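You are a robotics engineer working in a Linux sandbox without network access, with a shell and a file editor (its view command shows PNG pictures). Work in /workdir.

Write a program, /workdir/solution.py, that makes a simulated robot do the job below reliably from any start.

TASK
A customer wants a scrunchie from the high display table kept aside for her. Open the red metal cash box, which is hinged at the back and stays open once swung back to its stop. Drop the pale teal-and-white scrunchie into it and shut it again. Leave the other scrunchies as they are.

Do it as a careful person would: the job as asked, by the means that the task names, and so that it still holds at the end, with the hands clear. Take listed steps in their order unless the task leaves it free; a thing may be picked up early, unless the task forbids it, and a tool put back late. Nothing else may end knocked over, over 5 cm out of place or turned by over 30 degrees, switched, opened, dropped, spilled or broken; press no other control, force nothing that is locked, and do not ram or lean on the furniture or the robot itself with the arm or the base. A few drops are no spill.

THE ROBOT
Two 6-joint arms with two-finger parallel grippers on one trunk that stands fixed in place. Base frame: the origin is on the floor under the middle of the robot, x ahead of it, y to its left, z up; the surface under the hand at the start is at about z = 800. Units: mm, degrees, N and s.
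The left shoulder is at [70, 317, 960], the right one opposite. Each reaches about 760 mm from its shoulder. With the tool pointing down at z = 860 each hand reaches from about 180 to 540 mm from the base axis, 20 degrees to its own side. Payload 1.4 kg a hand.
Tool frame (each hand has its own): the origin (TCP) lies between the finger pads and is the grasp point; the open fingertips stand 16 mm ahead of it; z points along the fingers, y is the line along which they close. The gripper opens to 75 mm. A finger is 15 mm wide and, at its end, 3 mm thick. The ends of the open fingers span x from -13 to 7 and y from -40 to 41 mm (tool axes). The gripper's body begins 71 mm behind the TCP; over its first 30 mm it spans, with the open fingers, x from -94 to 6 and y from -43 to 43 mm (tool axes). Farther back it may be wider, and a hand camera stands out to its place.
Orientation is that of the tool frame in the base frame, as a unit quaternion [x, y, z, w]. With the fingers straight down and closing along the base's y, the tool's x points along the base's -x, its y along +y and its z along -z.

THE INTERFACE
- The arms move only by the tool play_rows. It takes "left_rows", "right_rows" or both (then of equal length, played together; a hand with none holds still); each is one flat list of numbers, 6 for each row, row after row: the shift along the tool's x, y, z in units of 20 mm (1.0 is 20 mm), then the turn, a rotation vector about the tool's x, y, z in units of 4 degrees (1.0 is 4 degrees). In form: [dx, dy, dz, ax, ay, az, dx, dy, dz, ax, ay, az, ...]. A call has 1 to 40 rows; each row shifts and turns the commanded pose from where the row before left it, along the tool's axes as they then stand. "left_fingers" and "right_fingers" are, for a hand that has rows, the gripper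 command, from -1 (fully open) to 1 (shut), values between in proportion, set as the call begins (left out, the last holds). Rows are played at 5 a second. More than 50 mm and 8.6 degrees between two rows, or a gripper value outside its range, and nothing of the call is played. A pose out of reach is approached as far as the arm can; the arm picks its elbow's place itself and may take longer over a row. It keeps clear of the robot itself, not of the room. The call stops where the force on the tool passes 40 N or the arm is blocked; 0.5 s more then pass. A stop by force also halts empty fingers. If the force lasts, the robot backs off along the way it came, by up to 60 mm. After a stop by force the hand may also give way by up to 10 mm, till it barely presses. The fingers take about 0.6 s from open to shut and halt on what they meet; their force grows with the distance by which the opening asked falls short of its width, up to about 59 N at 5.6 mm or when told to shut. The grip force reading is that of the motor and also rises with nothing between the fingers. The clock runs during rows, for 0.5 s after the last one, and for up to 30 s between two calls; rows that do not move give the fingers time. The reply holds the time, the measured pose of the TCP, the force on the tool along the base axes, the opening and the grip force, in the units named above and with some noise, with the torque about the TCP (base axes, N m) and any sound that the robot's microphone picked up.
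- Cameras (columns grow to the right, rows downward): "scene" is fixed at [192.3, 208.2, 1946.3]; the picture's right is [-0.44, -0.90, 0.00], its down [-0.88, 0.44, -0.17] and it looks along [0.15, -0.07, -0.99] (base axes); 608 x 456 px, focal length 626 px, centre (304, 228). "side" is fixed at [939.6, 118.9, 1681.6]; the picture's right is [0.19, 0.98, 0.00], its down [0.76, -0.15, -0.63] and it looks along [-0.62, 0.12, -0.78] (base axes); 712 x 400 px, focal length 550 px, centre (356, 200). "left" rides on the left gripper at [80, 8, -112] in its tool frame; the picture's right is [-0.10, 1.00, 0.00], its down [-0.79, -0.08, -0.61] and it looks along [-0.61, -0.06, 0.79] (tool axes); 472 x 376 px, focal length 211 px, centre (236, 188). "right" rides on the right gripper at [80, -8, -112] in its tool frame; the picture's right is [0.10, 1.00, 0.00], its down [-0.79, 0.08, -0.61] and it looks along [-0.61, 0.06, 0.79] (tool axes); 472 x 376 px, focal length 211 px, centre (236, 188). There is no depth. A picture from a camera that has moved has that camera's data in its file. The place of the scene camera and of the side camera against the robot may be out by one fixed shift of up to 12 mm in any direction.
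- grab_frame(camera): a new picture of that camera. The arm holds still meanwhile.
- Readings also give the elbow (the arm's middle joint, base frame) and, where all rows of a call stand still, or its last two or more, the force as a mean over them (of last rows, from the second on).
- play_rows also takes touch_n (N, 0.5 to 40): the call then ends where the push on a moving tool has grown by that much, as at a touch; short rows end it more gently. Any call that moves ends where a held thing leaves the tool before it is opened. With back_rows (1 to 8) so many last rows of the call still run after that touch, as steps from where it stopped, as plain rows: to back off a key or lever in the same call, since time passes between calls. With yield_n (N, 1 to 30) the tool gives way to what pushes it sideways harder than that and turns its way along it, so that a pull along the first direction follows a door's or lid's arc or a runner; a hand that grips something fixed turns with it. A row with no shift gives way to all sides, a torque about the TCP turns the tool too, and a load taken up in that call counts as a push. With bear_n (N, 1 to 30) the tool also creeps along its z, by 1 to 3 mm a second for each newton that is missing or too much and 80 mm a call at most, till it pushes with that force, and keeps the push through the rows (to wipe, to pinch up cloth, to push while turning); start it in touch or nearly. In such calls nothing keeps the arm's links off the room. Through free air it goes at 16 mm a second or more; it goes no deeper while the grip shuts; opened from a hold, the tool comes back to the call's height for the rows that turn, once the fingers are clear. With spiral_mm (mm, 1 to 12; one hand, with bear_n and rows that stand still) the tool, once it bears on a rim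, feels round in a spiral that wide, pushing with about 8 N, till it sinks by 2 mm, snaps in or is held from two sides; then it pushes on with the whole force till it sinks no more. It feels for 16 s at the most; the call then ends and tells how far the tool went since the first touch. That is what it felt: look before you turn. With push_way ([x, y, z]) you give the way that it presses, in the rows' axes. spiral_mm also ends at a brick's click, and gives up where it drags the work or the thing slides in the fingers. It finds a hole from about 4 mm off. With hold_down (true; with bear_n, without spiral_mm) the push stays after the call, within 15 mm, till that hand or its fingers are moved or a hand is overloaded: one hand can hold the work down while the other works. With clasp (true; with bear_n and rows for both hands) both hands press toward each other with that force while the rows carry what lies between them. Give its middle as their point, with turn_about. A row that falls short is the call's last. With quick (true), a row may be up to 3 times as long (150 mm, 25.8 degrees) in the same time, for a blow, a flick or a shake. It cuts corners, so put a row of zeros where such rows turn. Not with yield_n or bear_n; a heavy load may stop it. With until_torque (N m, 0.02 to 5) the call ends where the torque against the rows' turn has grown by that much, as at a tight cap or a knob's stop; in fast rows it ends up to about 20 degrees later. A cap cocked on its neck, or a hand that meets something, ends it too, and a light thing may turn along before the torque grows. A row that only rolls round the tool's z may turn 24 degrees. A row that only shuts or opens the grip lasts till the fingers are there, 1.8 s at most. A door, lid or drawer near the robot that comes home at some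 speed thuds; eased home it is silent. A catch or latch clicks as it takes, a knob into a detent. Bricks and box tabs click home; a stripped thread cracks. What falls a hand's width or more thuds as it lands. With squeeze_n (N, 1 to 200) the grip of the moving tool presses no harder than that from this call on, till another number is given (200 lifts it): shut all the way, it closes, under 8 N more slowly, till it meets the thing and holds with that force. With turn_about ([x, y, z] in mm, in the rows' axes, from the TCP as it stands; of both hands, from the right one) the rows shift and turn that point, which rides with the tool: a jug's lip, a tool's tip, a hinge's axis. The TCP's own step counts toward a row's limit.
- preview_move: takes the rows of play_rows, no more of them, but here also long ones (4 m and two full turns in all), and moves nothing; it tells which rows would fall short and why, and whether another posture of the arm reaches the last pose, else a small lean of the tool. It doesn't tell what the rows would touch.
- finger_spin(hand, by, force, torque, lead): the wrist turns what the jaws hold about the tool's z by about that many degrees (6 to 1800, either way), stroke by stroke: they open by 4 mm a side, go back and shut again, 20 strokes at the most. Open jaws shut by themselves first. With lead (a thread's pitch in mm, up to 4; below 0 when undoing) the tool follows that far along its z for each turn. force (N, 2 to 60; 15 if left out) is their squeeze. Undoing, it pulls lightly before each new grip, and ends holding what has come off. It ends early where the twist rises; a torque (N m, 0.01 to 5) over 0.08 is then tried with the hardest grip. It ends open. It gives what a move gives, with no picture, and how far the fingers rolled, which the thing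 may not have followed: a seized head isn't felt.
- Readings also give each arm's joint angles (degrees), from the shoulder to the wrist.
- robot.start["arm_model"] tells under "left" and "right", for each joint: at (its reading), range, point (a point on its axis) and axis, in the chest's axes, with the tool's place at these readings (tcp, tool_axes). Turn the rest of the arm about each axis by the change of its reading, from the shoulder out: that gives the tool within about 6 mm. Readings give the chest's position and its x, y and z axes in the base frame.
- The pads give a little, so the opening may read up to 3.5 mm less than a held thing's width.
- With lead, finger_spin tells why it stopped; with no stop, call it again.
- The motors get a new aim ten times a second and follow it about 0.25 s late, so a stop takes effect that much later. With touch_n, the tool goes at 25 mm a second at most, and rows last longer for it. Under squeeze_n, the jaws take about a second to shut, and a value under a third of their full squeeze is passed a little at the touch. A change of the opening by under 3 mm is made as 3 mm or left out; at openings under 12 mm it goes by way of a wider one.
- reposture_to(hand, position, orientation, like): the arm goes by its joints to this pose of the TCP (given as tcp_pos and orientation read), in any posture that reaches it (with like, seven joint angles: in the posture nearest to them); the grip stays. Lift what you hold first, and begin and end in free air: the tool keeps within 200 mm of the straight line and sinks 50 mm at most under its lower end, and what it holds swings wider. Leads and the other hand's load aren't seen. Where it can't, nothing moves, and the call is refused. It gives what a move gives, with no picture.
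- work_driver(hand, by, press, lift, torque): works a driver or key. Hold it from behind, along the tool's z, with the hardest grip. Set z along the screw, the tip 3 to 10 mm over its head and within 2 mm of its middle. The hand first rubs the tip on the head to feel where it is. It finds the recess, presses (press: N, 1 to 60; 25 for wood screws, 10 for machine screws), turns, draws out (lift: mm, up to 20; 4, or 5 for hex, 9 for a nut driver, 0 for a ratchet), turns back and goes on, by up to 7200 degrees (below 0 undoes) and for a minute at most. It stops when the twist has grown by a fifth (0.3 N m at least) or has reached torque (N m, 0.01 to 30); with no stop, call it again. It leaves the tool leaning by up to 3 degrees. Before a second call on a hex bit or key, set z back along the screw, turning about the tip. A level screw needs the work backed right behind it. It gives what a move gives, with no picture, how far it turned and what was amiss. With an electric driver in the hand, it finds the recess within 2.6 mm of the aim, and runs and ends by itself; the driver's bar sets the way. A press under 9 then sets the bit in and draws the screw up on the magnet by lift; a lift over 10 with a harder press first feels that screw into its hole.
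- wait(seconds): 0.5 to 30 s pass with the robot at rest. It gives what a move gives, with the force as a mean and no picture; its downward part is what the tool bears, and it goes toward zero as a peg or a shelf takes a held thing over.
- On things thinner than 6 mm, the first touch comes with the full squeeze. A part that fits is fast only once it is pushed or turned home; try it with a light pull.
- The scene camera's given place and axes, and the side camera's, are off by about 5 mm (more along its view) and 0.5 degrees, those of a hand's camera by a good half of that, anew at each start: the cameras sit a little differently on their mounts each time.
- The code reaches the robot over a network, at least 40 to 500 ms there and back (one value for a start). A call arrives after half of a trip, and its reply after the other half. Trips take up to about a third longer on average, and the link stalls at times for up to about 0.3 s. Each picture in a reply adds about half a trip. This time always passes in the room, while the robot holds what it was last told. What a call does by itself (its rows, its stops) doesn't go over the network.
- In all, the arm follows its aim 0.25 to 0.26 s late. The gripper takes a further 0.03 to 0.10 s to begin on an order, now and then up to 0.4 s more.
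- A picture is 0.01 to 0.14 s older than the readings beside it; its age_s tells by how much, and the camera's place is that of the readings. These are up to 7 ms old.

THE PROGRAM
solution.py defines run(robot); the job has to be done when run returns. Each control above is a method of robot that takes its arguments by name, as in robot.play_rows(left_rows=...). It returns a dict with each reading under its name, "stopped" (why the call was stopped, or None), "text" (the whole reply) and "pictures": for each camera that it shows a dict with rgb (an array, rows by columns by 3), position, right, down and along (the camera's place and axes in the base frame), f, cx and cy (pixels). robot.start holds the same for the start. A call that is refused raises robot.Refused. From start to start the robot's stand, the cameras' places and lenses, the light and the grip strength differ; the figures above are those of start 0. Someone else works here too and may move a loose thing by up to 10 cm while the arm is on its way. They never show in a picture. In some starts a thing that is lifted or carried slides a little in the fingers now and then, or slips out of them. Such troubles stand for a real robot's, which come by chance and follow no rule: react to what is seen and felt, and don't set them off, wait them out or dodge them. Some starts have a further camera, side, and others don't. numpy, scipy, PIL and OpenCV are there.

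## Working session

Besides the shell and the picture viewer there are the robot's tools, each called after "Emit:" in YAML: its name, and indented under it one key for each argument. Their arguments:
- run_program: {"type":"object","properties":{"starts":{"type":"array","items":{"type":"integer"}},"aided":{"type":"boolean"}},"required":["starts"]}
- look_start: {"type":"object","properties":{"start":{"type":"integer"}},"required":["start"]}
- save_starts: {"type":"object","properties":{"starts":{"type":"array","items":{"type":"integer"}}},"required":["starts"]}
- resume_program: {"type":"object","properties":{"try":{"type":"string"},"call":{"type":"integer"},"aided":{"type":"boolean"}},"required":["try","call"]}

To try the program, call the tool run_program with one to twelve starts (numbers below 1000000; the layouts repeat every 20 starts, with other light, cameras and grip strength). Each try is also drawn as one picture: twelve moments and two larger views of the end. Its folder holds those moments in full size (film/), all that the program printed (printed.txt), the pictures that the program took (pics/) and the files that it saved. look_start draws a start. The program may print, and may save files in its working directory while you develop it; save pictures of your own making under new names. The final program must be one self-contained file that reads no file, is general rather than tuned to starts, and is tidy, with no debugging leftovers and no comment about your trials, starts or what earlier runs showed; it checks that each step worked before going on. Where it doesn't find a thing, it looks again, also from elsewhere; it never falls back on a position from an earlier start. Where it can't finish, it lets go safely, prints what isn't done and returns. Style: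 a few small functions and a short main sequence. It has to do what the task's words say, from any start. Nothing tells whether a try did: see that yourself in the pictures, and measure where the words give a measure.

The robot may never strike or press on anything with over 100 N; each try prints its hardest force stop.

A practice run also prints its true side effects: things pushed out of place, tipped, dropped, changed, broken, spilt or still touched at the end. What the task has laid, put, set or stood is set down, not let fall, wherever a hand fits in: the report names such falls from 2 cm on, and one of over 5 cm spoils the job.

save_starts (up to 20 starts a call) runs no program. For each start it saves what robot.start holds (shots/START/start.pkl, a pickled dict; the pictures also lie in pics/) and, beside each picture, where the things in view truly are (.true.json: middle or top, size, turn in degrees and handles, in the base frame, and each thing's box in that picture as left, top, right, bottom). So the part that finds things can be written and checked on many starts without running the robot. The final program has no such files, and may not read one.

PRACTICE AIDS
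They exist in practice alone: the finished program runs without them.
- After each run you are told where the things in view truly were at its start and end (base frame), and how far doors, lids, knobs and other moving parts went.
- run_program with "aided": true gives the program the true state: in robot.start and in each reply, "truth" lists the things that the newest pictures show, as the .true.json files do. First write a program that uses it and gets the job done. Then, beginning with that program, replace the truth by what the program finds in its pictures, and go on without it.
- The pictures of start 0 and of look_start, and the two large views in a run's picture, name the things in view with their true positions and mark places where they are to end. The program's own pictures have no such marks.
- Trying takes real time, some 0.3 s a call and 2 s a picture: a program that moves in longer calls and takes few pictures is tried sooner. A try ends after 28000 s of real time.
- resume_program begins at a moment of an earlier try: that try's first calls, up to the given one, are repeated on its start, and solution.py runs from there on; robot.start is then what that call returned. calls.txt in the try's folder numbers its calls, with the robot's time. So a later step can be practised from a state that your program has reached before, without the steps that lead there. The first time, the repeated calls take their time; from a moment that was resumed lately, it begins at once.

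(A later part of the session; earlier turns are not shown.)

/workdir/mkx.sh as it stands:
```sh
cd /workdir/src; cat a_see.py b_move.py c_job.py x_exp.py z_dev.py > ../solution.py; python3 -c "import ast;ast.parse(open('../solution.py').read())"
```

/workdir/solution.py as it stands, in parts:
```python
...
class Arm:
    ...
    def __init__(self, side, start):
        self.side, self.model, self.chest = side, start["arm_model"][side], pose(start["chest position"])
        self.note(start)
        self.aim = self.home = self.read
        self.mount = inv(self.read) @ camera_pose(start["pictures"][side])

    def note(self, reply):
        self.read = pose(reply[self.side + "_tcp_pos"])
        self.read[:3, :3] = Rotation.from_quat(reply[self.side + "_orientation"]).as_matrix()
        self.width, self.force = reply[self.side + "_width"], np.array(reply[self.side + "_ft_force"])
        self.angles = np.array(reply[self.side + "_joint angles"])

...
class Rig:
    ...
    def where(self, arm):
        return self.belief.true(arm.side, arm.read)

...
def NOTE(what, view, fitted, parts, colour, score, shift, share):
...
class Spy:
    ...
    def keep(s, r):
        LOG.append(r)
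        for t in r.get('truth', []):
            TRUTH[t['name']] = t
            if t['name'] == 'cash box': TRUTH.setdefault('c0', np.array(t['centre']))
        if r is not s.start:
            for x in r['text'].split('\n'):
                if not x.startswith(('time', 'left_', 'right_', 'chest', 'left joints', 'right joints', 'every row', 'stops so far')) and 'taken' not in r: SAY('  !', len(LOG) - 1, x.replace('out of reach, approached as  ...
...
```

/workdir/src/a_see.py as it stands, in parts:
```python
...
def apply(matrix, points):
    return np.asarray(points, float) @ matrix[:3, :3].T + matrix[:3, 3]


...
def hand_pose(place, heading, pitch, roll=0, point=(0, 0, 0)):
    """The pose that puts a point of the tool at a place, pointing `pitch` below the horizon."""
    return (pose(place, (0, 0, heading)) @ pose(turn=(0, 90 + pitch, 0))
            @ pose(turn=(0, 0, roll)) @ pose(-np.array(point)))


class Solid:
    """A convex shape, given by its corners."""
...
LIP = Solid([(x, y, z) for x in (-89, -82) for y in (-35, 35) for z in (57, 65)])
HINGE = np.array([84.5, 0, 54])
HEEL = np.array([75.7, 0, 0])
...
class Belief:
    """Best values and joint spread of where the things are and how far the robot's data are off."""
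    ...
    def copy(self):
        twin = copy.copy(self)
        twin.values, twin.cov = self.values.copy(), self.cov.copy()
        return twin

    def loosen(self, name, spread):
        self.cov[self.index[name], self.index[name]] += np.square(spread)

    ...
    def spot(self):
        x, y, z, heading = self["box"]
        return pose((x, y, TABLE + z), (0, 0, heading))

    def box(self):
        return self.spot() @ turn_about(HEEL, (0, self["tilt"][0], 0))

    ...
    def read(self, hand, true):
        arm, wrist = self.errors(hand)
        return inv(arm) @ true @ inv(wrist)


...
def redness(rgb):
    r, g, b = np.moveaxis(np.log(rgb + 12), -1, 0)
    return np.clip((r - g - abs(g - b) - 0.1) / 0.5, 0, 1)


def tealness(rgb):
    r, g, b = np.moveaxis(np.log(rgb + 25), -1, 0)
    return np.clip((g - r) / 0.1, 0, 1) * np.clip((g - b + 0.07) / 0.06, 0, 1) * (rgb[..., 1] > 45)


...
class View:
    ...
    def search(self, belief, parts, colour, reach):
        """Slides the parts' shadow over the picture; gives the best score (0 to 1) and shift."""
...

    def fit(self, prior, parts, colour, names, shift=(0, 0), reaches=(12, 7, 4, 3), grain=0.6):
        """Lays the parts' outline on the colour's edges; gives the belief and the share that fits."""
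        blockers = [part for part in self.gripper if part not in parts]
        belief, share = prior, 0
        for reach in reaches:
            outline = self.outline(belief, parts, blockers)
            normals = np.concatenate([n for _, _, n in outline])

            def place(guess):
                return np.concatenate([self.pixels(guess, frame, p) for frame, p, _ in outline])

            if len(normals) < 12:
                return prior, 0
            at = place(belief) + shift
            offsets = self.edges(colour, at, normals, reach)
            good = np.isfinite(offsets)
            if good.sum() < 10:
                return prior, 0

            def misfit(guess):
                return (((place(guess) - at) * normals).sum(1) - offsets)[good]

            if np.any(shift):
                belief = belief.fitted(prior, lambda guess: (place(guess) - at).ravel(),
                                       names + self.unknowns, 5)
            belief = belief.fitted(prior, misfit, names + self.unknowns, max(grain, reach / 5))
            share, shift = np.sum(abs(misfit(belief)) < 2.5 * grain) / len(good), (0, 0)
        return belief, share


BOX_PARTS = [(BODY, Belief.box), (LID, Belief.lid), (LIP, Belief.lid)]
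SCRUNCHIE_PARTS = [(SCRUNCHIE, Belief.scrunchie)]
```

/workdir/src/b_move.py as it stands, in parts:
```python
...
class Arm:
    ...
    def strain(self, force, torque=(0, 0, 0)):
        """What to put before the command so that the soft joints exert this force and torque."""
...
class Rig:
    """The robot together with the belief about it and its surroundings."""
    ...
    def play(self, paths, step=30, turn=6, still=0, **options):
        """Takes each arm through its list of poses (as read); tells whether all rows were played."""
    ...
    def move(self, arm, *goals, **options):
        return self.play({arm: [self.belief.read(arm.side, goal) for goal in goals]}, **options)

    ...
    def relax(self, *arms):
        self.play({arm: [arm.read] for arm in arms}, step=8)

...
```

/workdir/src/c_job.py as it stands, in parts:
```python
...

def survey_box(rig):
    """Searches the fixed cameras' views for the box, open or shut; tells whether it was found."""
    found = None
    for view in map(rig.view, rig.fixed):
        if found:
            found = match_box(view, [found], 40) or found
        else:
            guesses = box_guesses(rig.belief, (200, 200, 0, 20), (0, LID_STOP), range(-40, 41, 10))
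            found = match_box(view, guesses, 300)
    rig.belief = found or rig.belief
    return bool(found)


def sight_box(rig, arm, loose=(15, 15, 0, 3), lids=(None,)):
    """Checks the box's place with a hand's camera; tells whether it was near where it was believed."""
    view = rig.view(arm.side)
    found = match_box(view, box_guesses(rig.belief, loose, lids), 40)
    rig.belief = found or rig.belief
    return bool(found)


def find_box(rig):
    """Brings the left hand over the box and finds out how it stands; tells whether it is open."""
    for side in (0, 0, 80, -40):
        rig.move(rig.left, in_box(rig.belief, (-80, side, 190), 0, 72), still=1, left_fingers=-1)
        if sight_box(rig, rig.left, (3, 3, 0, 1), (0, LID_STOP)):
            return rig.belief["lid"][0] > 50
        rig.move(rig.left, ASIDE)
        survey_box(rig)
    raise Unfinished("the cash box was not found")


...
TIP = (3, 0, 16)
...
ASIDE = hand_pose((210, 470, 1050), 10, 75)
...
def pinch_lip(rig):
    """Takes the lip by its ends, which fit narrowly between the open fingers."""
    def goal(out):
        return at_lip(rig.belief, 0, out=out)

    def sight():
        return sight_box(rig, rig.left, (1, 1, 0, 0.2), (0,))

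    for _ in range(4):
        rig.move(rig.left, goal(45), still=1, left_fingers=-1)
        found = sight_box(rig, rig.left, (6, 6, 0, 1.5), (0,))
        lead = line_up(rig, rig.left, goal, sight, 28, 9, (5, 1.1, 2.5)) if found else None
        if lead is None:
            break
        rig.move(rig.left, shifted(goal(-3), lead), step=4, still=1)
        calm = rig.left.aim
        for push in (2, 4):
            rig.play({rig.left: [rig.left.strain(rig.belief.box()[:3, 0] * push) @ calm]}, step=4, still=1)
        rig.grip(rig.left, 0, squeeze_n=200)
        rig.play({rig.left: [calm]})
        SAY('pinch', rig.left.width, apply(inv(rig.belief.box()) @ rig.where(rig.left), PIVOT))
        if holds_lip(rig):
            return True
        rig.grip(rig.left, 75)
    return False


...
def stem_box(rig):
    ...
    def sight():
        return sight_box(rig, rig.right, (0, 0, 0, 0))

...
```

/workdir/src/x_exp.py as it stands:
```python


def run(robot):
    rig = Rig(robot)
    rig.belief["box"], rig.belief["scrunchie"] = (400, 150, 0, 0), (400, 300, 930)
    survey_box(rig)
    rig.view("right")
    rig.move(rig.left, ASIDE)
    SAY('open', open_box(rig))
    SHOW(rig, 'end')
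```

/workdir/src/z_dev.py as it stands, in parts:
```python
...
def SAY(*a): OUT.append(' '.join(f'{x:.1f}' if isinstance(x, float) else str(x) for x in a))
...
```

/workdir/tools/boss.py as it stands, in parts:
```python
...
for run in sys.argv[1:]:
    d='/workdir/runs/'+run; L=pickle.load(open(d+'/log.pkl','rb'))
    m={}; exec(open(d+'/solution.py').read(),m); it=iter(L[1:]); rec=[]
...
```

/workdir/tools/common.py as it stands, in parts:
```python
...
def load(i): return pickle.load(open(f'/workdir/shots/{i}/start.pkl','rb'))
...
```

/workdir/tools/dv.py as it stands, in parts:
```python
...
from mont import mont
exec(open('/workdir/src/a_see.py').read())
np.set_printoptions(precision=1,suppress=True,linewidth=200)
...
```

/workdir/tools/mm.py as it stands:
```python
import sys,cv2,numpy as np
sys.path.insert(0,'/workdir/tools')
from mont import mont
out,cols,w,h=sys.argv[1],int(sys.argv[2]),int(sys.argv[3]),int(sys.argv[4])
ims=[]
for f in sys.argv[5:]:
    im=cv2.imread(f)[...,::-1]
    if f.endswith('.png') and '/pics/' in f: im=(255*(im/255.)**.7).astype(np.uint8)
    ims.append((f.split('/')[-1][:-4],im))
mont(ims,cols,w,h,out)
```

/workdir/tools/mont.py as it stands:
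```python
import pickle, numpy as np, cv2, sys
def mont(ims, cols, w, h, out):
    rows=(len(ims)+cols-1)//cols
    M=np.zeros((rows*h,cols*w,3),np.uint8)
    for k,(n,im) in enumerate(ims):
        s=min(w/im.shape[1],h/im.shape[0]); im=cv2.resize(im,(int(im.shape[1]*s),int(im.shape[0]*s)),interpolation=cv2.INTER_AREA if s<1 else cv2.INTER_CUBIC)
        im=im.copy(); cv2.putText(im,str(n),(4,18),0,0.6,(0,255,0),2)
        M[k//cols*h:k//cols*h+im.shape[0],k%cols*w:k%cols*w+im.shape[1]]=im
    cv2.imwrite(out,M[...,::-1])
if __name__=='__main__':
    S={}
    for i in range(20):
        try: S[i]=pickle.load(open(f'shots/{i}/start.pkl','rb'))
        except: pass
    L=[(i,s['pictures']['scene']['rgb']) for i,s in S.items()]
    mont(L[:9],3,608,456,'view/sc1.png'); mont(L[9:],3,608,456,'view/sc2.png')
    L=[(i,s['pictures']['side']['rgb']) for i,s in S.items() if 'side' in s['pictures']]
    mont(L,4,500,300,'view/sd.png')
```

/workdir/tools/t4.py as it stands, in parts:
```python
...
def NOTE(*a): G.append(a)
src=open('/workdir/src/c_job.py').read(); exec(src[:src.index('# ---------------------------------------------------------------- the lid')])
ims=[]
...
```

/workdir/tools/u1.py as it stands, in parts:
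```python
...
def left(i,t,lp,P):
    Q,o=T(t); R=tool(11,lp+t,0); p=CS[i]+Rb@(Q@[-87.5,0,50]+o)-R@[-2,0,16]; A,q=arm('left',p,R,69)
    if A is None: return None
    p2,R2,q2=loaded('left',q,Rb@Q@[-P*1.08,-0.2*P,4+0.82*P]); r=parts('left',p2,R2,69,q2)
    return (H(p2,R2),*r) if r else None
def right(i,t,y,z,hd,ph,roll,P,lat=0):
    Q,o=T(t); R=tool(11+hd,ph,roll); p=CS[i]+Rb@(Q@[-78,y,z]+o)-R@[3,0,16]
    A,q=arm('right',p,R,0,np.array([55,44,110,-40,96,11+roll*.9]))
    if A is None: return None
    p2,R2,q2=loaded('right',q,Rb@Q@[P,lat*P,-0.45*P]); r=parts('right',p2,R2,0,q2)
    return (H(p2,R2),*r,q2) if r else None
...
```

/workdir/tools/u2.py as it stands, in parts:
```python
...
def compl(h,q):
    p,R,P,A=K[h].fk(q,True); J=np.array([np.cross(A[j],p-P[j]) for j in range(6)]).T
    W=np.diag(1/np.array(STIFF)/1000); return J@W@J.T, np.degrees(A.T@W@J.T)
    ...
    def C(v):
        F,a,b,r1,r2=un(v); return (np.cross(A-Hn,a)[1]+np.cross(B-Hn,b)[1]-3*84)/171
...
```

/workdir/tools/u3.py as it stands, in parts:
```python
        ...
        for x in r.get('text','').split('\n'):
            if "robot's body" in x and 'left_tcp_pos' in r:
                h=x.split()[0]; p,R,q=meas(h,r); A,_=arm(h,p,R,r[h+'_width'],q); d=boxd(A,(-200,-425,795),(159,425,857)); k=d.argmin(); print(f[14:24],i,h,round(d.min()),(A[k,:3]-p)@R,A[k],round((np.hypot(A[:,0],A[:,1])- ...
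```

```bash
cd /workdir; python3 - <<'EOF'
s=open('src/a_see.py').read()
s=s.replace('''HINGE = np.array''','''LOCK = Solid([(x, 11 * np.cos(a), 31.7 + 11 * np.sin(a)) for a in np.arange(20) * np.pi / 10
              for x in (-81, -83)])
HINGE = np.array''',1)
s=s.replace('''def tealness(rgb):''','''def plainness(rgb):
    return 1 - redness(rgb)


def tealness(rgb):''',1)
s=s.replace('''    def fit(self, prior, parts, colour, names, shift=(0, 0), reaches=(12, 7, 4, 3), grain=0.6):
        """Lays the parts' outline on the colour's edges; gives the belief and the share that fits."""
        blockers = [part for part in self.gripper if part not in parts]
''','''    def fit(self, prior, parts, colour, names, shift=(0, 0), reaches=(12, 7, 4, 3), grain=0.6, hiders=()):
        """Lays the parts' outline on the colour's edges; gives the belief and the share that fits."""
        blockers = [part for part in (*self.gripper, *hiders) if part not in parts]
''',1)
s=s.replace('''SCRUNCHIE_PARTS =''','''LOCK_PARTS = [(LOCK, Belief.box)]
SCRUNCHIE_PARTS =''',1)
open('src/a_see.py','w').write(s)
s=open('src/c_job.py').read()
s=s.replace('''def find_box(rig):''','''def sight_front(rig, arm, loose):
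    """The same from close before the shut box, by its lock and its body, for its lid glares here."""
    view, guess = rig.view(arm.side), rig.belief.copy()
    guess.loosen("box", loose)
    score, shift = view.search(guess, LOCK_PARTS, plainness, 48)
    guess, share = view.fit(guess, LOCK_PARTS, plainness, ["box"], shift, (4, 3, 2), 0.8)
    NOTE("box", view, guess, LOCK_PARTS, plainness, score, shift, share)
    if score < 0.3 or share < 0.5:
        return False
    rig.belief, share = view.fit(guess, BOX_PARTS[:1], redness, ["box"], reaches=(6, 3, 3), hiders=BOX_PARTS)
    NOTE("box", view, rig.belief, BOX_PARTS[:1], redness, score, shift, share)
    return True


def find_box(rig):''',1)
s=s.replace("return sight_box(rig, rig.left, (1, 1, 0, 0.2), (0,))","return sight_front(rig, rig.left, (1, 1, 0, 0.2))")
s=s.replace("found = sight_box(rig, rig.left, (6, 6, 0, 1.5), (0,))","found = sight_front(rig, rig.left, (6, 6, 0, 1.5))")
s=s.replace("return sight_box(rig, rig.right, (0, 0, 0, 0))","return sight_front(rig, rig.right, (0, 0, 0, 0))")
open('src/c_job.py','w').write(s)
EOF
sh mkx.sh; cat > tools/front.py <<'EOF'
import sys,pickle,os,numpy as np,cv2,types
os.makedirs('/tmp/rp',exist_ok=True); os.chdir('/tmp/rp')
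for run in sys.argv[1:]:
    L=pickle.load(open('/workdir/runs/'+run+'/log.pkl','rb'))
    m={}; exec(open('/workdir/solution.py').read(),m); m['FITS']+= [0]*(20*sys.argv[1:].index(run))
    spy=m['Spy'](types.SimpleNamespace(start=L[0],Refused=KeyError)); cur=[None]
    rig=m['Rig'](types.SimpleNamespace(start=L[0],grab_frame=lambda camera:cur[0])); b=rig.belief; b["box"]=(400,150,0,0); n=0
    frames=iter([r for r in L[1:] if 'taken' in r][:len(rig.fixed)]); rig.robot.grab_frame=lambda camera:next(frames); m['survey_box'](rig); rig.robot.grab_frame=lambda camera:cur[0]
    for r in L[1:]:
        spy.keep(r) if 'text' in r else 0
        if 'taken' not in r and 'left_tcp_pos' in r:
            rig.left.note(r); rig.right.note(r)
            if 60<rig.left.width<72 and n>1: m['SAY']('pivot',m['apply'](np.linalg.inv(rig.belief.box())@rig.where(rig.left),m['PIVOT'])); break
        elif 'left' in r.get('pictures',{}):
            cur[0]=r
            if n==0: m['sight_box'](rig,rig.left,(3,3,0,1),(0,))
            else: m['sight_front'](rig,rig.left,(6,6,0,1.5) if n==1 else (1,1,0,.2))
            n+=1
    print(run); print('\n'.join(x for x in m['OUT'][2:] if '!' not in x))
EOF
python3 tools/front.py 033_start1 026_start6 025_start5 024_start4 021_start2 | cut -c1-130
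```

```text
033_start1
  fit2 box left 0.62 [1.4] sh 0.81 tilt -0.0 lid 0.5/-0.0 err [ 1.2  0.9 -2.3 -0. ]
  fit3 box left 0.72 [0 0] sh 0.91 tilt -0.0 lid 0.6/-0.0 err [ 3.7  2.2 -2.3 -0.1]
  fit4 box left 0.72 [0 0] sh 0.81 tilt -0.0 lid 0.2/-0.0 err [ 4.9  2.2 -2.  -0.4]
  fit5 box left 0.78 [0 0] sh 1.00 tilt -0.0 lid 0.4/-0.0 err [ 5.   2.2 -2.1 -0.4]
  fit6 box left 0.78 [0 0] sh 0.59 tilt -0.0 lid 0.2/-0.0 err [ 6.2  2.7 -1.9 -0.3]
pivot [-81.4   4.9  50.9]
026_start6
  fit22 box left 0.61 [1.4] sh 0.77 tilt -0.0 lid 0.5/-0.0 err [ 1.3 -5.3 -1.3 -0.3]
  fit23 box left 0.77 [0 0] sh 1.00 tilt -0.0 lid 0.4/-0.0 err [ 1.  -4.7 -1.2 -0.4]
  fit24 box left 0.77 [0 0] sh 0.74 tilt -0.0 lid -0.3/-0.0 err [ 1.6 -5.7 -1.  -0.7]
  fit25 box left 0.70 [4 0] sh 0.86 tilt -0.0 lid -0.3/-0.0 err [ 1.4 -4.2 -0.8 -0.5]
  fit26 box left 0.70 [4 0] sh 0.69 tilt -0.0 lid -0.3/-0.0 err [ 1.9 -3.9 -0.8 -0.4]
  fit27 box left 0.77 [0 0] sh 1.00 tilt -0.0 lid -0.3/-0.0 err [ 1.8 -3.7 -0.7 -0.4]
  fit28 box left 0.77 [0 0] sh 0.67 tilt -0.0 lid -0.4/-0.0 err [ 2.1 -3.5 -0.7 -0.4]
pivot [-83.3   0.2  53.8]
025_start5
  fit42 box left 0.67 [1.4] sh 0.75 tilt 0.0 lid 0.2/-0.0 err [ 2.3 -2.8 -0.7  0.3]
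  fit43 box left 0.80 [0 0] sh 0.91 tilt -0.0 lid -0.3/-0.0 err [-3.7 -3.5 -0.5  0.2]
  fit44 box left 0.80 [0 0] sh 0.80 tilt -0.0 lid -0.5/-0.0 err [-1.3 -4.8 -0.3 -0.5]
  fit45 box left 0.75 [4 0] sh 1.00 tilt -0.0 lid -0.5/-0.0 err [-1.5 -3.5 -0.3 -0.3]
  fit46 box left 0.75 [4 0] sh 0.75 tilt -0.0 lid -0.6/-0.0 err [ 0.6 -2.7 -0.3  0.1]
pivot [-87.4   2.1  49.9]
024_start4
  fit62 box left 0.65 [1.5] sh 0.82 tilt -0.0 lid 0.4/-0.0 err [-2.3  3.  -2.2  0.2]
  fit63 box left 0.86 [0 0] sh 0.95 tilt -0.0 lid -0.2/-0.0 err [-6.9  1.2 -1.5  0.1]
  fit64 box left 0.86 [0 0] sh 0.86 tilt -0.0 lid 0.0/-0.0 err [-1.9  2.7 -1.6  0.6]
  fit65 box left 0.83 [0 0] sh 0.95 tilt -0.0 lid 0.0/-0.0 err [-2.   3.7 -1.7  0.8]
  fit66 box left 0.83 [0 0] sh 0.77 tilt -0.0 lid 0.1/-0.0 err [-1.8  3.9 -1.8  1. ]
pivot [-88.2   1.3  51.5]
021_start2
  fit82 box left 0.51 [1.2] sh 0.70 tilt -0.0 lid 0.2/-0.0 err [ 1.7 -3.7 -1.3 -0.1]
  fit83 box left 0.72 [0 0] sh 0.91 tilt 0.0 lid 0.5/-0.0 err [ 0.3 -2.6 -1.7 -0.3]
  fit84 box left 0.72 [0 0] sh 0.90 tilt -0.0 lid 0.1/-0.0 err [-0.4 -1.5 -1.4  0.4]
  fit85 box left 0.80 [0 0] sh 0.86 tilt -0.0 lid -0.0/-0.0 err [ 0.  -1.5 -1.2  0.4]
  fit86 box left 0.80 [0 0] sh 0.79 tilt -0.0 lid 0.0/-0.0 err [ 0.9 -1.4 -1.3  0.4]
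  fit87 box left 0.80 [0 0] sh 0.86 tilt -0.0 lid 0.0/-0.0 err [ 1.  -1.4 -1.3  0.4]
  fit88 box left 0.80 [0 0] sh 0.67 tilt -0.0 lid 0.0/-0.0 err [ 1.2 -1.4 -1.3  0.3]
pivot [-87.6   1.7  50.8]
```

Emit:
run_program:
  starts: [1]
  aided: true

```text
start 1: the program ran to its end; ended at 66 s after 38 calls; force stops 0; side effects: none; picture: runs/034_start1/film.png
truly, at the start (base frame, mm): scrunchie middle [497.0, 473.0, 971.0], turned -10.0 degrees; cash box middle [457.0, 243.0, 826.0], turned -79.0 degrees; shoe riser middle [515.0, -407.0, 828.0], turned 100.0 degrees; sneaker middle [516.0, -412.0, 904.0], turned 94.0 degrees; zip pouch middle [503.0, -165.0, 857.0], turned 100.0 degrees; sneaker middle [656.0, -400.0, 848.0], turned 92.0 degrees; scrunchie middle [458.0, 502.0, 943.0], turned -110.0 degrees; scrunchie middle [489.0, 601.0, 943.0], turned -160.0 degrees; sweater on a hanger middle [156.0, 942.0, 941.0], turned 86.0 degrees; sweater on a hanger middle [111.0, 945.0, 941.0], turned 86.0 degrees; quilted handbag middle [484.0, 25.0, 880.0], turned 100.0 degrees; sweater on a hanger middle [65.0, 949.0, 941.0], turned 86.0 degrees; visor middle [689.0, -121.0, 836.0], turned 96.0 degrees; woven shoulder bag middle [436.0, 11.0, 1072.0], turned 100.0 degrees; pedestal tray middle [521.0, 534.0, 873.0], turned 100.0 degrees; scrunchie middle [526.0, 563.0, 971.0], turned -60.0 degrees
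truly, at the end (base frame, mm): scrunchie middle [497.0, 473.0, 971.0], turned -10.0 degrees; cash box middle [449.0, 245.0, 827.0], turned -80.0 degrees; cash box lid middle [447.0, 244.0, 876.0], turned to -0.0 degrees (shut 0.0, open 105.0); woven shoulder bag middle [436.0, 11.0, 1072.0], turned 100.0 degrees; quilted handbag middle [484.0, 25.0, 880.0], turned 100.0 degrees; scrunchie middle [458.0, 502.0, 943.0], turned -110.0 degrees; scrunchie middle [558.0, 469.0, 943.0], turned 100.0 degrees; zip pouch middle [503.0, -165.0, 857.0], turned 100.0 degrees; sneaker middle [516.0, -412.0, 904.0], turned 94.0 degrees; pedestal tray middle [521.0, 534.0, 873.0], turned 100.0 degrees; shoe riser middle [515.0, -407.0, 828.0], turned 100.0 degrees; trucker cap middle [485.0, 47.0, 1292.0], turned 110.0 degrees; scrunchie middle [526.0, 563.0, 971.0], turned -60.0 degrees; scrunchie middle [489.0, 601.0, 943.0], turned -160.0 degrees; scrunchie middle [585.0, 565.0, 943.0], turned 150.0 degrees; sunglasses middle [633.0, 490.0, 826.0], turned 82.0 degrees
truly, parts that move: cash box lid turns from 0 (shut) to 105 (open) degrees: -0 at the start, -0 to 0.1 on the way, -0 at the end
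```

```bash
cd /workdir; cat runs/034_start1/out.txt | cut -c1-230
```

```text
  fit0 box scene 0.78 [1.7 1.6] sh 0.93 tilt -0.0 lid 0.0/None err [-1.9 -3.  -0.7  0.2]
  fit1 box side 0.80 [1.8] sh 1.00 tilt -0.0 lid -0.1/None err [-1.   0.9 -0.7  0.2]
  fit2 box left 0.62 [1.4 0.8] sh 0.82 tilt -0.0 lid 0.5/-0.0 err [ 0.5  0.9 -2.5 -0.1]
  fit3 box left 0.68 [0 0] sh 0.95 tilt -0.0 lid 0.4/-0.0 err [ 2.7  1.2 -2.2 -0. ]
  fit4 box left 0.68 [0 0] sh 0.71 tilt -0.0 lid 0.2/-0.0 err [ 4.7  1.6 -2.  -0. ]
  fit5 box left 0.78 [ 0 -4] sh 1.00 tilt -0.0 lid 0.3/-0.0 err [ 4.2  2.8 -2.   0.2]
  fit6 box left 0.78 [ 0 -4] sh 0.66 tilt -0.0 lid 0.2/-0.0 err [ 5.9  3.4 -1.9  0.2]
servo [ 3.1 -1.   0.1] [0. 0. 0.]
pinch 69.8 [-87.6   1.1  50.5]
tilt [ 8.3 -0.3  1.4]  l [-91.9   0.   47.9] F[-2.1  1.7 -8.4] w69.8 box [ 0.3  1.2 17.5] 0.0 13 lid 0.1
stem0  l [-91.9   0.   47.9] F[-1.2  0.9 -7.5] w69.8 M[0 0 0] h1p52 r [-143.   -40.6   44.8] F[1.2 2.1 1.6] w0.0 M[ 0  1 -1] h22p16 box [-0.9  0.4 17.3] 0.0 13 lid 0.1
  fit7 box right 0.77 [-8  8] sh 0.77 tilt 13.4 lid 0.0/0.1 err [-7.6 -0.9 -2.  -0.3]
  fit8 box right 0.77 [-8  8] sh 0.81 tilt 13.4 lid 0.0/0.1 err [-5.1 -1.  -2.9 -0. ]
  fit9 box right 0.74 [4 0] sh 0.91 tilt 13.4 lid 0.0/0.1 err [-4.5 -0.8 -2.7 -0.1]
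  fit10 box right 0.74 [4 0] sh 0.75 tilt 13.4 lid 0.0/0.1 err [-4.4 -0.8 -2.8 -0.1]
servo [ 3.5  1.  -1.1] [0. 0. 0.]
stem1  l [-91.9   0.1  47.9] F[-0.7  0.9 -6.8] w69.8 M[0 0 0] h1p52 r [-101.8  -21.7   23. ] F[-4.5 -4.1  1. ] w0.0 M[0 0 0] h19p11 box [-0.9  0.4 17.3] 0.0 13 lid 0.1
stem 10 14.5  l [-92.    0.1  48. ] F[-0.5  0.9 -7.2] w69.8 M[0 0 0] h1p52 r [-87.3 -16.4  21.4] F[-3.4 -2.8  1.4] w0.0 M[ 0  0 -1] h19p12 box [-0.7  1.4 17.3] 0.0 13 lid 0.1
stem 4 5.5  l [-92.    0.1  48. ] F[-0.5  0.9 -6.3] w69.8 M[0 0 0] h1p52 r [-81.8 -14.4  20.1] F[-2.8 -2.3  0.6] w0.0 M[0 0 0] h19p12 box [-0.7  1.4 17.3] 0.0 13 lid 0.1
stem -2 2.9  l [-92.    0.1  48. ] F[-0.1  1.1 -6.5] w69.8 M[0 1 0] h1p52 r [-79.  -11.2  16.9] F[-3.8 -3.2  1.4] w0.0 M[ 1 -1 -1] h19p12 box [-0.7  1.4 17.3] 0.0 13 lid 0.1
stem -8 1.3  l [-91.9   0.1  48. ] F[-0.9  0.8 -6.7] w69.8 M[0 1 0] h1p52 r [-77.8  -5.4  10.8] F[-6.7 -4.5  0.8] w0.0 M[ 1  0 -1] h20p13 box [-0.7  1.4 17.3] 0.0 13 lid 0.1
pull (4, 9)  l [-96.2  -2.3  50.4] F[ 8.8 -0.7 -9.2] w69.8 M[3 1 3] h0p53 r [-67.2 -21.   -8.9] F[-5.5  2.7  0.3] w0.0 M[ 1  0 -1] h17p15 box [-2.3  0.6 19. ] 0.0 14 lid 0.1
pull end  l [-93.8  -0.3  51.2] F[-0.3 -0.1 -4. ] w69.8 M[ 0 -1  1] h1p53 r [-68.9 -20.5 -10.1] F[-2.1 -2.2 -0.2] w0.0 M[1 0 0] h17p16 box [-3.3  0.8 18.8] 0.0 14 lid 0.1
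pull back  l [-94.1  -0.7  50.7] F[ 2.8 -1.9 -2.3] w69.8 M[1 0 1] h1p53 r [-103.   -32.9   -7.9] F[ 4.8  4.2 -2.6] w0.0 M[-1  0  0] h17p16 box [-3.   0.8 17.8] 0.0 14 lid 0.1
foot 0.13888416
  fit11 box left 0.49 [1.2 0.7] sh 0.75 tilt -0.0 lid 0.1/-0.0 err [ 9.6 -1.3 -1.8  0.6]
open False
end  l [-70.1  -0.5 187.9] F[-3.8  1.9 -2.9] w75.0 box [-7.5  3.4  1. ] -1.0 0 lid -0.0
```

```bash
cd /workdir/tools; cat > u6.py <<'EOF'
from u2 import *
import pickle
L=pickle.load(open('/workdir/runs/034_start1/log.pkl','rb'))
Q,o=T(13.4); X=Rb@Q
np.set_printoptions(precision=2)
for i,r in enumerate(L):
    if 'right_tcp_pos' in r and 20<=i<=31 and 'taken' not in r:
        q=np.array(r['right_joint angles'])[[0,1,3,4,5,6]]; print(i,q,np.array(r['right_tcp_pos'])@X,np.array(r['right_ft_force'])@X,np.array(r['right_moment'])@X,r['text'].split('\n')[-1][:70])
        if i==25: C=X.T@compl('right',q)[0]@X; 
print(C); print(np.linalg.eigh(C)); print(np.linalg.solve(C,[-7.1,5,-7]))
for F in ((1,0,0),(1,.2,0),(1,.5,0),(1,.7,0),(1,.2,-.2),(1,.2,-.45),(1,.6,-.1)): print(F,C@F)
EOF
python3 u6.py; cd ../runs/034_start1; ls pics | grep png
```

```text
21 [ 61.3  42.6 108.6 -32.3 116.2 103.4] [192.71 122.66 930.08] [-3.41 -2.78  1.45] [ 0.03 -0.04 -0.07] chest axes: [[1.0, 0.0, -0.0001], [0.0, 1.0, 0.0], [0.0001, 0.0, 1.0]]
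22 [ 60.9  43.8 107.1 -32.1 115.9 103.4] [198.24 124.62 928.73] [-2.78 -2.25  0.57] [ 0.04 -0.04 -0.04] chest axes: [[1.0, 0.0, -0.0001], [0.0, 1.0, 0.0], [0.0001, 0.0, 1.0]]
23 [ 60.8  44.8 106.  -31.7 115.1 103.3] [201.16 127.77 925.72] [-3.79 -3.21  1.36] [ 0.12 -0.1  -0.07] chest axes: [[1.0, 0.0, -0.0001], [0.0, 1.0, 0.0], [0.0001, 0.0, 1.0]]
24 [ 60.8  46.  104.6 -31.  113.9 102.9] [202.53 133.29 919.77] [-6.73 -4.47  0.76] [ 0.09 -0.04 -0.06] chest axes: [[1.0, 0.0, -0.0001], [0.0, 1.0, 0.0], [0.0001, 0.0, 1.0]]
27 [ 59.9  47.5 104.3 -28.7 115.4 102.6] [212.88 118.63 900.96] [-5.52  2.66  0.33] [ 0.08 -0.04 -0.08] chest axes: [[1.0, 0.0, -0.0001], [0.0, 1.0, 0.0], [0.0001, 0.0, 1.0]]
28 [ 60.   47.4 104.3 -28.5 115.4 102.6] [211.24 119.09 899.85] [-2.08 -2.25 -0.19] [ 0.07 -0.02 -0.01] chest axes: [[1.0, 0.0, 0.0], [0.0, 1.0, 0.0], [0.0, 0.0, 1.0]]
29 [ 62.3  41.  112.8 -28.9 117.3 104.1] [177.16 106.58 902.32] [ 4.8   4.2  -2.56] [-0.07  0.    0.04] chest axes: [[1.0, 0.0, 0.0], [0.0, 1.0, 0.0], [0.0, 0.0, 1.0]]
30 [ 12.7 -31.  122.7  71.2  88.3  -9.2] [ -73.72 -303.21 1006.82] [-0.24  2.19 -2.42] [-0.   -0.04 -0.06] chest axes: [[1.0, 0.0, -0.0001], [0.0, 1.0, 0.0], [0.0001, 0.0, 1.0]]
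31 [  7.4 -27.4 120.8  72.3  88.4 -12. ] [ -69.93 -320.84 1006.91] [-1.19  2.68 -2.44] [-0.02 -0.05 -0.08] chest axes: [[1.0, 0.0, -0.0001], [0.0, 1.0, 0.0], [0.0001, 0.0, 1.0]]
000_left.png
000_right.png
000_scene.png
000_side.png
001_scene.png
002_side.png
003_right.png
007_left.png
009_left.png
012_left.png
023_right.png
025_right.png
031_left.png
032_right.png
040_left.png
048_left.pngTraceback (most recent call last):
  File "/workdir/tools/u6.py", line 10, in <module>
    print(C); print(np.linalg.eigh(C)); print(np.linalg.solve(C,[-7.1,5,-7]))
          ^
NameError: name 'C' is not defined. Did you mean: 'CS'?
```

```bash
cd /workdir/tools; sed -i 's/if i==25/if i==23/; s/print(i,q,np.array/0 and print(i,q,np.array/' u6.py; python3 u6.py; cd ../runs/034_start1; python3 ../../tools/mm.py /tmp/a.png 2 708 564 pics/031_left.png pics/032_right.png
```

```text
[[ 3.52 -3.16  1.43]
 [-3.16  5.19  2.65]
 [ 1.43  2.65 12.01]]
EighResult(eigenvalues=array([ 0.43,  7.36, 12.93]), eigenvectors=array([[ 0.75, -0.67,  0.04],
       [ 0.62,  0.72,  0.31],
       [-0.23, -0.2 ,  0.95]]))
[-1.81  0.05 -0.38]
(1, 0, 0) [ 3.52 -3.16  1.43]
(1, 0.2, 0) [ 2.89 -2.12  1.96]
(1, 0.5, 0) [ 1.94 -0.56  2.75]
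(1, 0.7, 0) [1.31 0.48 3.28]
(1, 0.2, -0.2) [ 2.6  -2.65 -0.44]
(1, 0.2, -0.45) [ 2.25 -3.31 -3.45]
(1, 0.6, -0.1) [ 1.48 -0.31  1.82]
```

View /tmp/a.png

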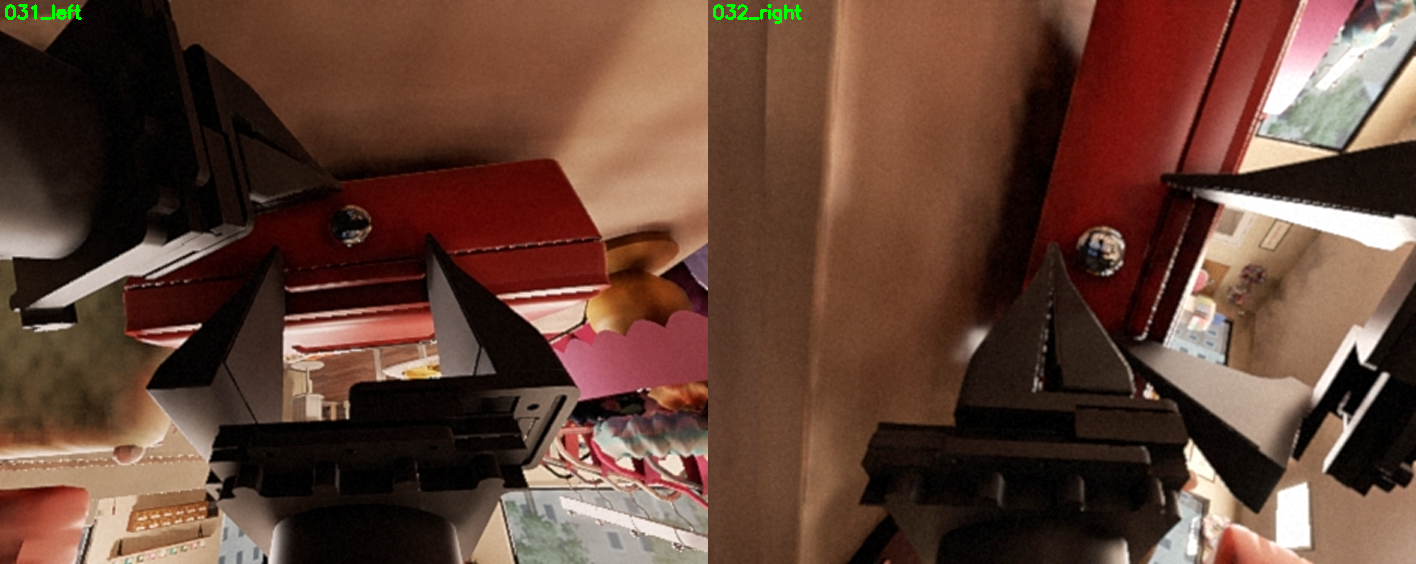

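```bash
cd /workdir; cp src/x_exp.py src/x_open.py; cat > src/x_exp.py <<'EOF'


def run(robot):
    rig = Rig(robot)
    rig.belief["box"], rig.belief["scrunchie"] = (400, 150, 0, 0), (400, 300, 930)
    survey_box(rig)
    rig.move(rig.left, ASIDE)
    find_box(rig)
    arm = rig.left; B = rig.belief.spot(); R = B[:3, :3]
    for pitch, roll in ((90, 0), (104, 0), (70, 0), (70, 90)):
        def goal(z): return B @ hand_pose((-35, 15, 81 + z), 0, pitch, roll, TIP)
        rig.move(arm, goal(50), goal(15), left_fingers=1); rig.move(arm, goal(-2), step=5, still=1)
        calm = arm.aim
        for f in (0, 3, 6, 9, 12, 15, 18, 0, -6, -9, -12, -15, -18):
            ok = rig.play({arm: [arm.strain(R @ (0, f, -22)) @ calm]}, step=6, turn=2, still=3)
            F = np.array(rig.reply.get('left_mean force', arm.force)) @ R
            SAY('f', pitch, roll, f, F, f'{F[1] / F[2]:.2f}', apply(inv(B) @ rig.where(arm), TIP))
            if not ok: break
        rig.relax(arm)
        rig.move(arm, goal(50), step=10)
EOF
sh mkx.sh
```

```text
(no output)
```

Emit:
run_program:
  starts: [0]
  aided: true

```text
start 0: the program ran to its end; ended at 158 s after 73 calls; force stops 0; side effects: none; picture: runs/035_start0/film.png
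truly, at the start (base frame, mm): scrunchie middle [426.0, 403.0, 971.0], turned -10.0 degrees; cash box middle [386.0, 172.0, 826.0], turned -79.0 degrees; zip pouch middle [432.0, -236.0, 857.0], turned 100.0 degrees; shoe riser middle [444.0, -478.0, 828.0], turned 100.0 degrees; sneaker middle [445.0, -483.0, 904.0], turned 94.0 degrees; scrunchie middle [387.0, 432.0, 943.0], turned -110.0 degrees; scrunchie middle [418.0, 531.0, 943.0], turned -160.0 degrees; quilted handbag middle [414.0, -46.0, 880.0], turned 100.0 degrees; woven shoulder bag middle [365.0, -59.0, 1072.0], turned 100.0 degrees; pedestal tray middle [451.0, 463.0, 873.0], turned 100.0 degrees; scrunchie middle [456.0, 492.0, 971.0], turned -60.0 degrees; visor middle [618.0, -192.0, 836.0], turned 96.0 degrees; sneaker middle [585.0, -471.0, 848.0], turned 92.0 degrees; sweater on a hanger middle [85.0, 871.0, 941.0], turned 86.0 degrees; sweater on a hanger middle [40.0, 875.0, 941.0], turned 86.0 degrees; scrunchie middle [488.0, 398.0, 943.0], turned 100.0 degrees
truly, at the end (base frame, mm): scrunchie middle [426.0, 403.0, 971.0], turned -10.0 degrees; cash box middle [387.0, 171.0, 827.0], turned -79.0 degrees; cash box lid middle [384.0, 171.0, 876.0], turned to -0.0 degrees (shut 0.0, open 105.0); zip pouch middle [432.0, -236.0, 857.0], turned 100.0 degrees; shoe riser middle [444.0, -478.0, 828.0], turned 100.0 degrees; sneaker middle [445.0, -483.0, 904.0], turned 94.0 degrees; quilted handbag middle [414.0, -47.0, 880.0], turned 100.0 degrees; woven shoulder bag middle [366.0, -66.0, 1072.0], turned 101.0 degrees; scrunchie middle [387.0, 432.0, 943.0], turned -110.0 degrees; scrunchie middle [488.0, 398.0, 943.0], turned 100.0 degrees; pedestal tray middle [451.0, 463.0, 873.0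], turned 100.0 degrees; visor middle [618.0, -192.0, 836.0], turned 96.0 degrees; sneaker middle [585.0, -471.0, 848.0], turned 92.0 degrees; scrunchie middle [456.0, 492.0, 971.0], turned -60.0 degrees; scrunchie middle [514.0, 495.0, 943.0], turned 150.0 degrees; scrunchie middle [418.0, 531.0, 943.0], turned -160.0 degrees
truly, parts that move: cash box lid turns from 0 (shut) to 105 (open) degrees: -0 at the start, -0 to -0 on the way, -0 at the end
```

```bash
cd /workdir; cat runs/035_start0/out.txt | grep -v fit | cut -c1-130
```

```text
f 90 0 0 [-0.1 -0.4 22.3] -0.02 [-33.8  15.2  80.5]
f 90 0 3 [-1.5 -1.6 21.9] -0.07 [-33.3  15.9  80.5]
f 90 0 6 [-0.2 -5.9 22. ] -0.27 [-34.   17.2  79.9]
f 90 0 9 [-1.1 -7.6 21.2] -0.36 [-35.   18.3  79.5]
f 90 0 12 [ -0.8 -10.3  21.8] -0.47 [-36.4  19.7  79.4]
f 90 0 15 [ -2.  -12.1  20.9] -0.58 [-36.3  21.2  79.2]
f 90 0 18 [ -1.  -13.8  21.3] -0.65 [-36.4  25.   79.4]
f 90 0 0 [-0.6  0.9 22.1] 0.04 [-33.3  18.4  80.5]
f 90 0 -6 [ 0.7  6.1 22.8] 0.27 [-34.4  15.4  80.6]
f 90 0 -9 [ 1.5  7.9 23. ] 0.34 [-34.3  14.7  80.7]
f 90 0 -12 [ 1.4 10.  23.4] 0.43 [-34.3  14.   80.9]
f 90 0 -15 [-0.7 13.8 22. ] 0.63 [-34.   12.1  81.1]
f 90 0 -18 [-1.  14.1 21.7] 0.65 [-33.1  -2.3  81.2]
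f 104 0 0 [-4.4  1.4 22.1] 0.06 [-32.3  14.6  83.2]
f 104 0 3 [-0.2 -3.1 23.7] -0.13 [-32.3  15.4  83. ]
f 104 0 6 [-1.6 -4.6 23. ] -0.20 [-32.3  16.5  83.1]
f 104 0 9 [ 0.9 -9.1 23.4] -0.39 [-32.7  17.3  82.8]
f 104 0 12 [ -1.9 -11.   23.2] -0.47 [-32.6  18.4  82.5]
f 104 0 15 [  0.5 -14.1  23.1] -0.61 [-33.6  19.9  82. ]
f 104 0 18 [  1.5 -14.5  23. ] -0.63 [-33.2  26.4  82.1]
f 104 0 0 [-0.5  1.5 23.6] 0.06 [-32.3  19.7  82.9]
f 104 0 -6 [-2.   8.3 23.5] 0.36 [-32.7  17.3  83.1]
f 104 0 -9 [ 2.7  8.4 24.2] 0.35 [-32.7  16.4  83.5]
f 104 0 -12 [-0.1 12.1 23.9] 0.51 [-32.8  16.   83.2]
f 104 0 -15 [ 0.9 13.9 23.4] 0.59 [-33.   14.5  83.4]
f 104 0 -18 [-1.4 15.9 22.9] 0.69 [-31.7   4.1  83.9]
f 70 0 0 [-0.9  0.7 21.4] 0.03 [-37.5  16.2  79.8]
f 70 0 3 [-1.1 -2.4 21.9] -0.11 [-39.4  19.5  78.5]
f 70 0 6 [-0.6 -4.2 21.3] -0.20 [-39.8  20.6  78.2]
f 70 0 9 [-1.  -8.4 21.2] -0.40 [-39.4  21.5  78.2]
f 70 0 12 [ -1.3 -10.4  20.7] -0.50 [-39.8  22.3  77.2]
f 70 0 15 [ -0.8 -12.9  20.6] -0.62 [-39.9  23.2  77.3]
f 70 0 18 [  0.9 -13.4  21. ] -0.64 [-40.1  31.1  76. ]
f 70 0 0 [-0.6  1.9 22.4] 0.08 [-37.6  22.3  80.2]
f 70 0 -6 [-1.4  8.2 21.5] 0.38 [-37.6  20.7  80.5]
f 70 0 -9 [-0.1  9.4 22.8] 0.41 [-37.4  19.9  80.9]
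f 70 0 -12 [-1.3 13.3 22.9] 0.58 [-37.4  18.9  80.7]
f 70 0 -15 [-1.7 15.2 22.4] 0.68 [-37.5  16.3  81. ]
f 70 0 -18 [-1.3 13.1 21.4] 0.62 [-38.2 -11.1  81.9]
f 70 90 0 [-0.5  1.2 21. ] 0.06 [-39.   14.   78.6]
f 70 90 3 [-0.5 -1.8 20.2] -0.09 [-39.9  17.8  77.4]
f 70 90 6 [ 0.2 -4.6 20.6] -0.22 [-40.3  18.9  77.1]
f 70 90 9 [-0.1 -8.3 20.8] -0.40 [-40.3  19.9  76.9]
f 70 90 12 [  0.2 -10.1  20.6] -0.49 [-39.9  21.1  77.3]
f 70 90 15 [ -1.7 -11.   18.8] -0.59 [-39.8  23.3  76.3]
f 70 90 18 [ -1.  -12.8  20.1] -0.64 [-47.   45.8  78.3]
f 70 90 0 [-2.7  3.4 21.2] 0.16 [-46.4  40.   78.8]
f 70 90 -6 [-2.4 10.  21.1] 0.47 [-46.2  38.7  78.9]
f 70 90 -9 [-2.7 12.7 21. ] 0.60 [-46.6  37.9  78.8]
f 70 90 -12 [-2.1 13.2 21.9] 0.60 [-45.4  32.9  78.8]
f 70 90 -15 [-4.  13.7 22.5] 0.61 [-44.4  16.   78.9]
f 70 90 -18 [-4.6 14.2 22.1] 0.64 [-43.3  -3.5  78.6]
```

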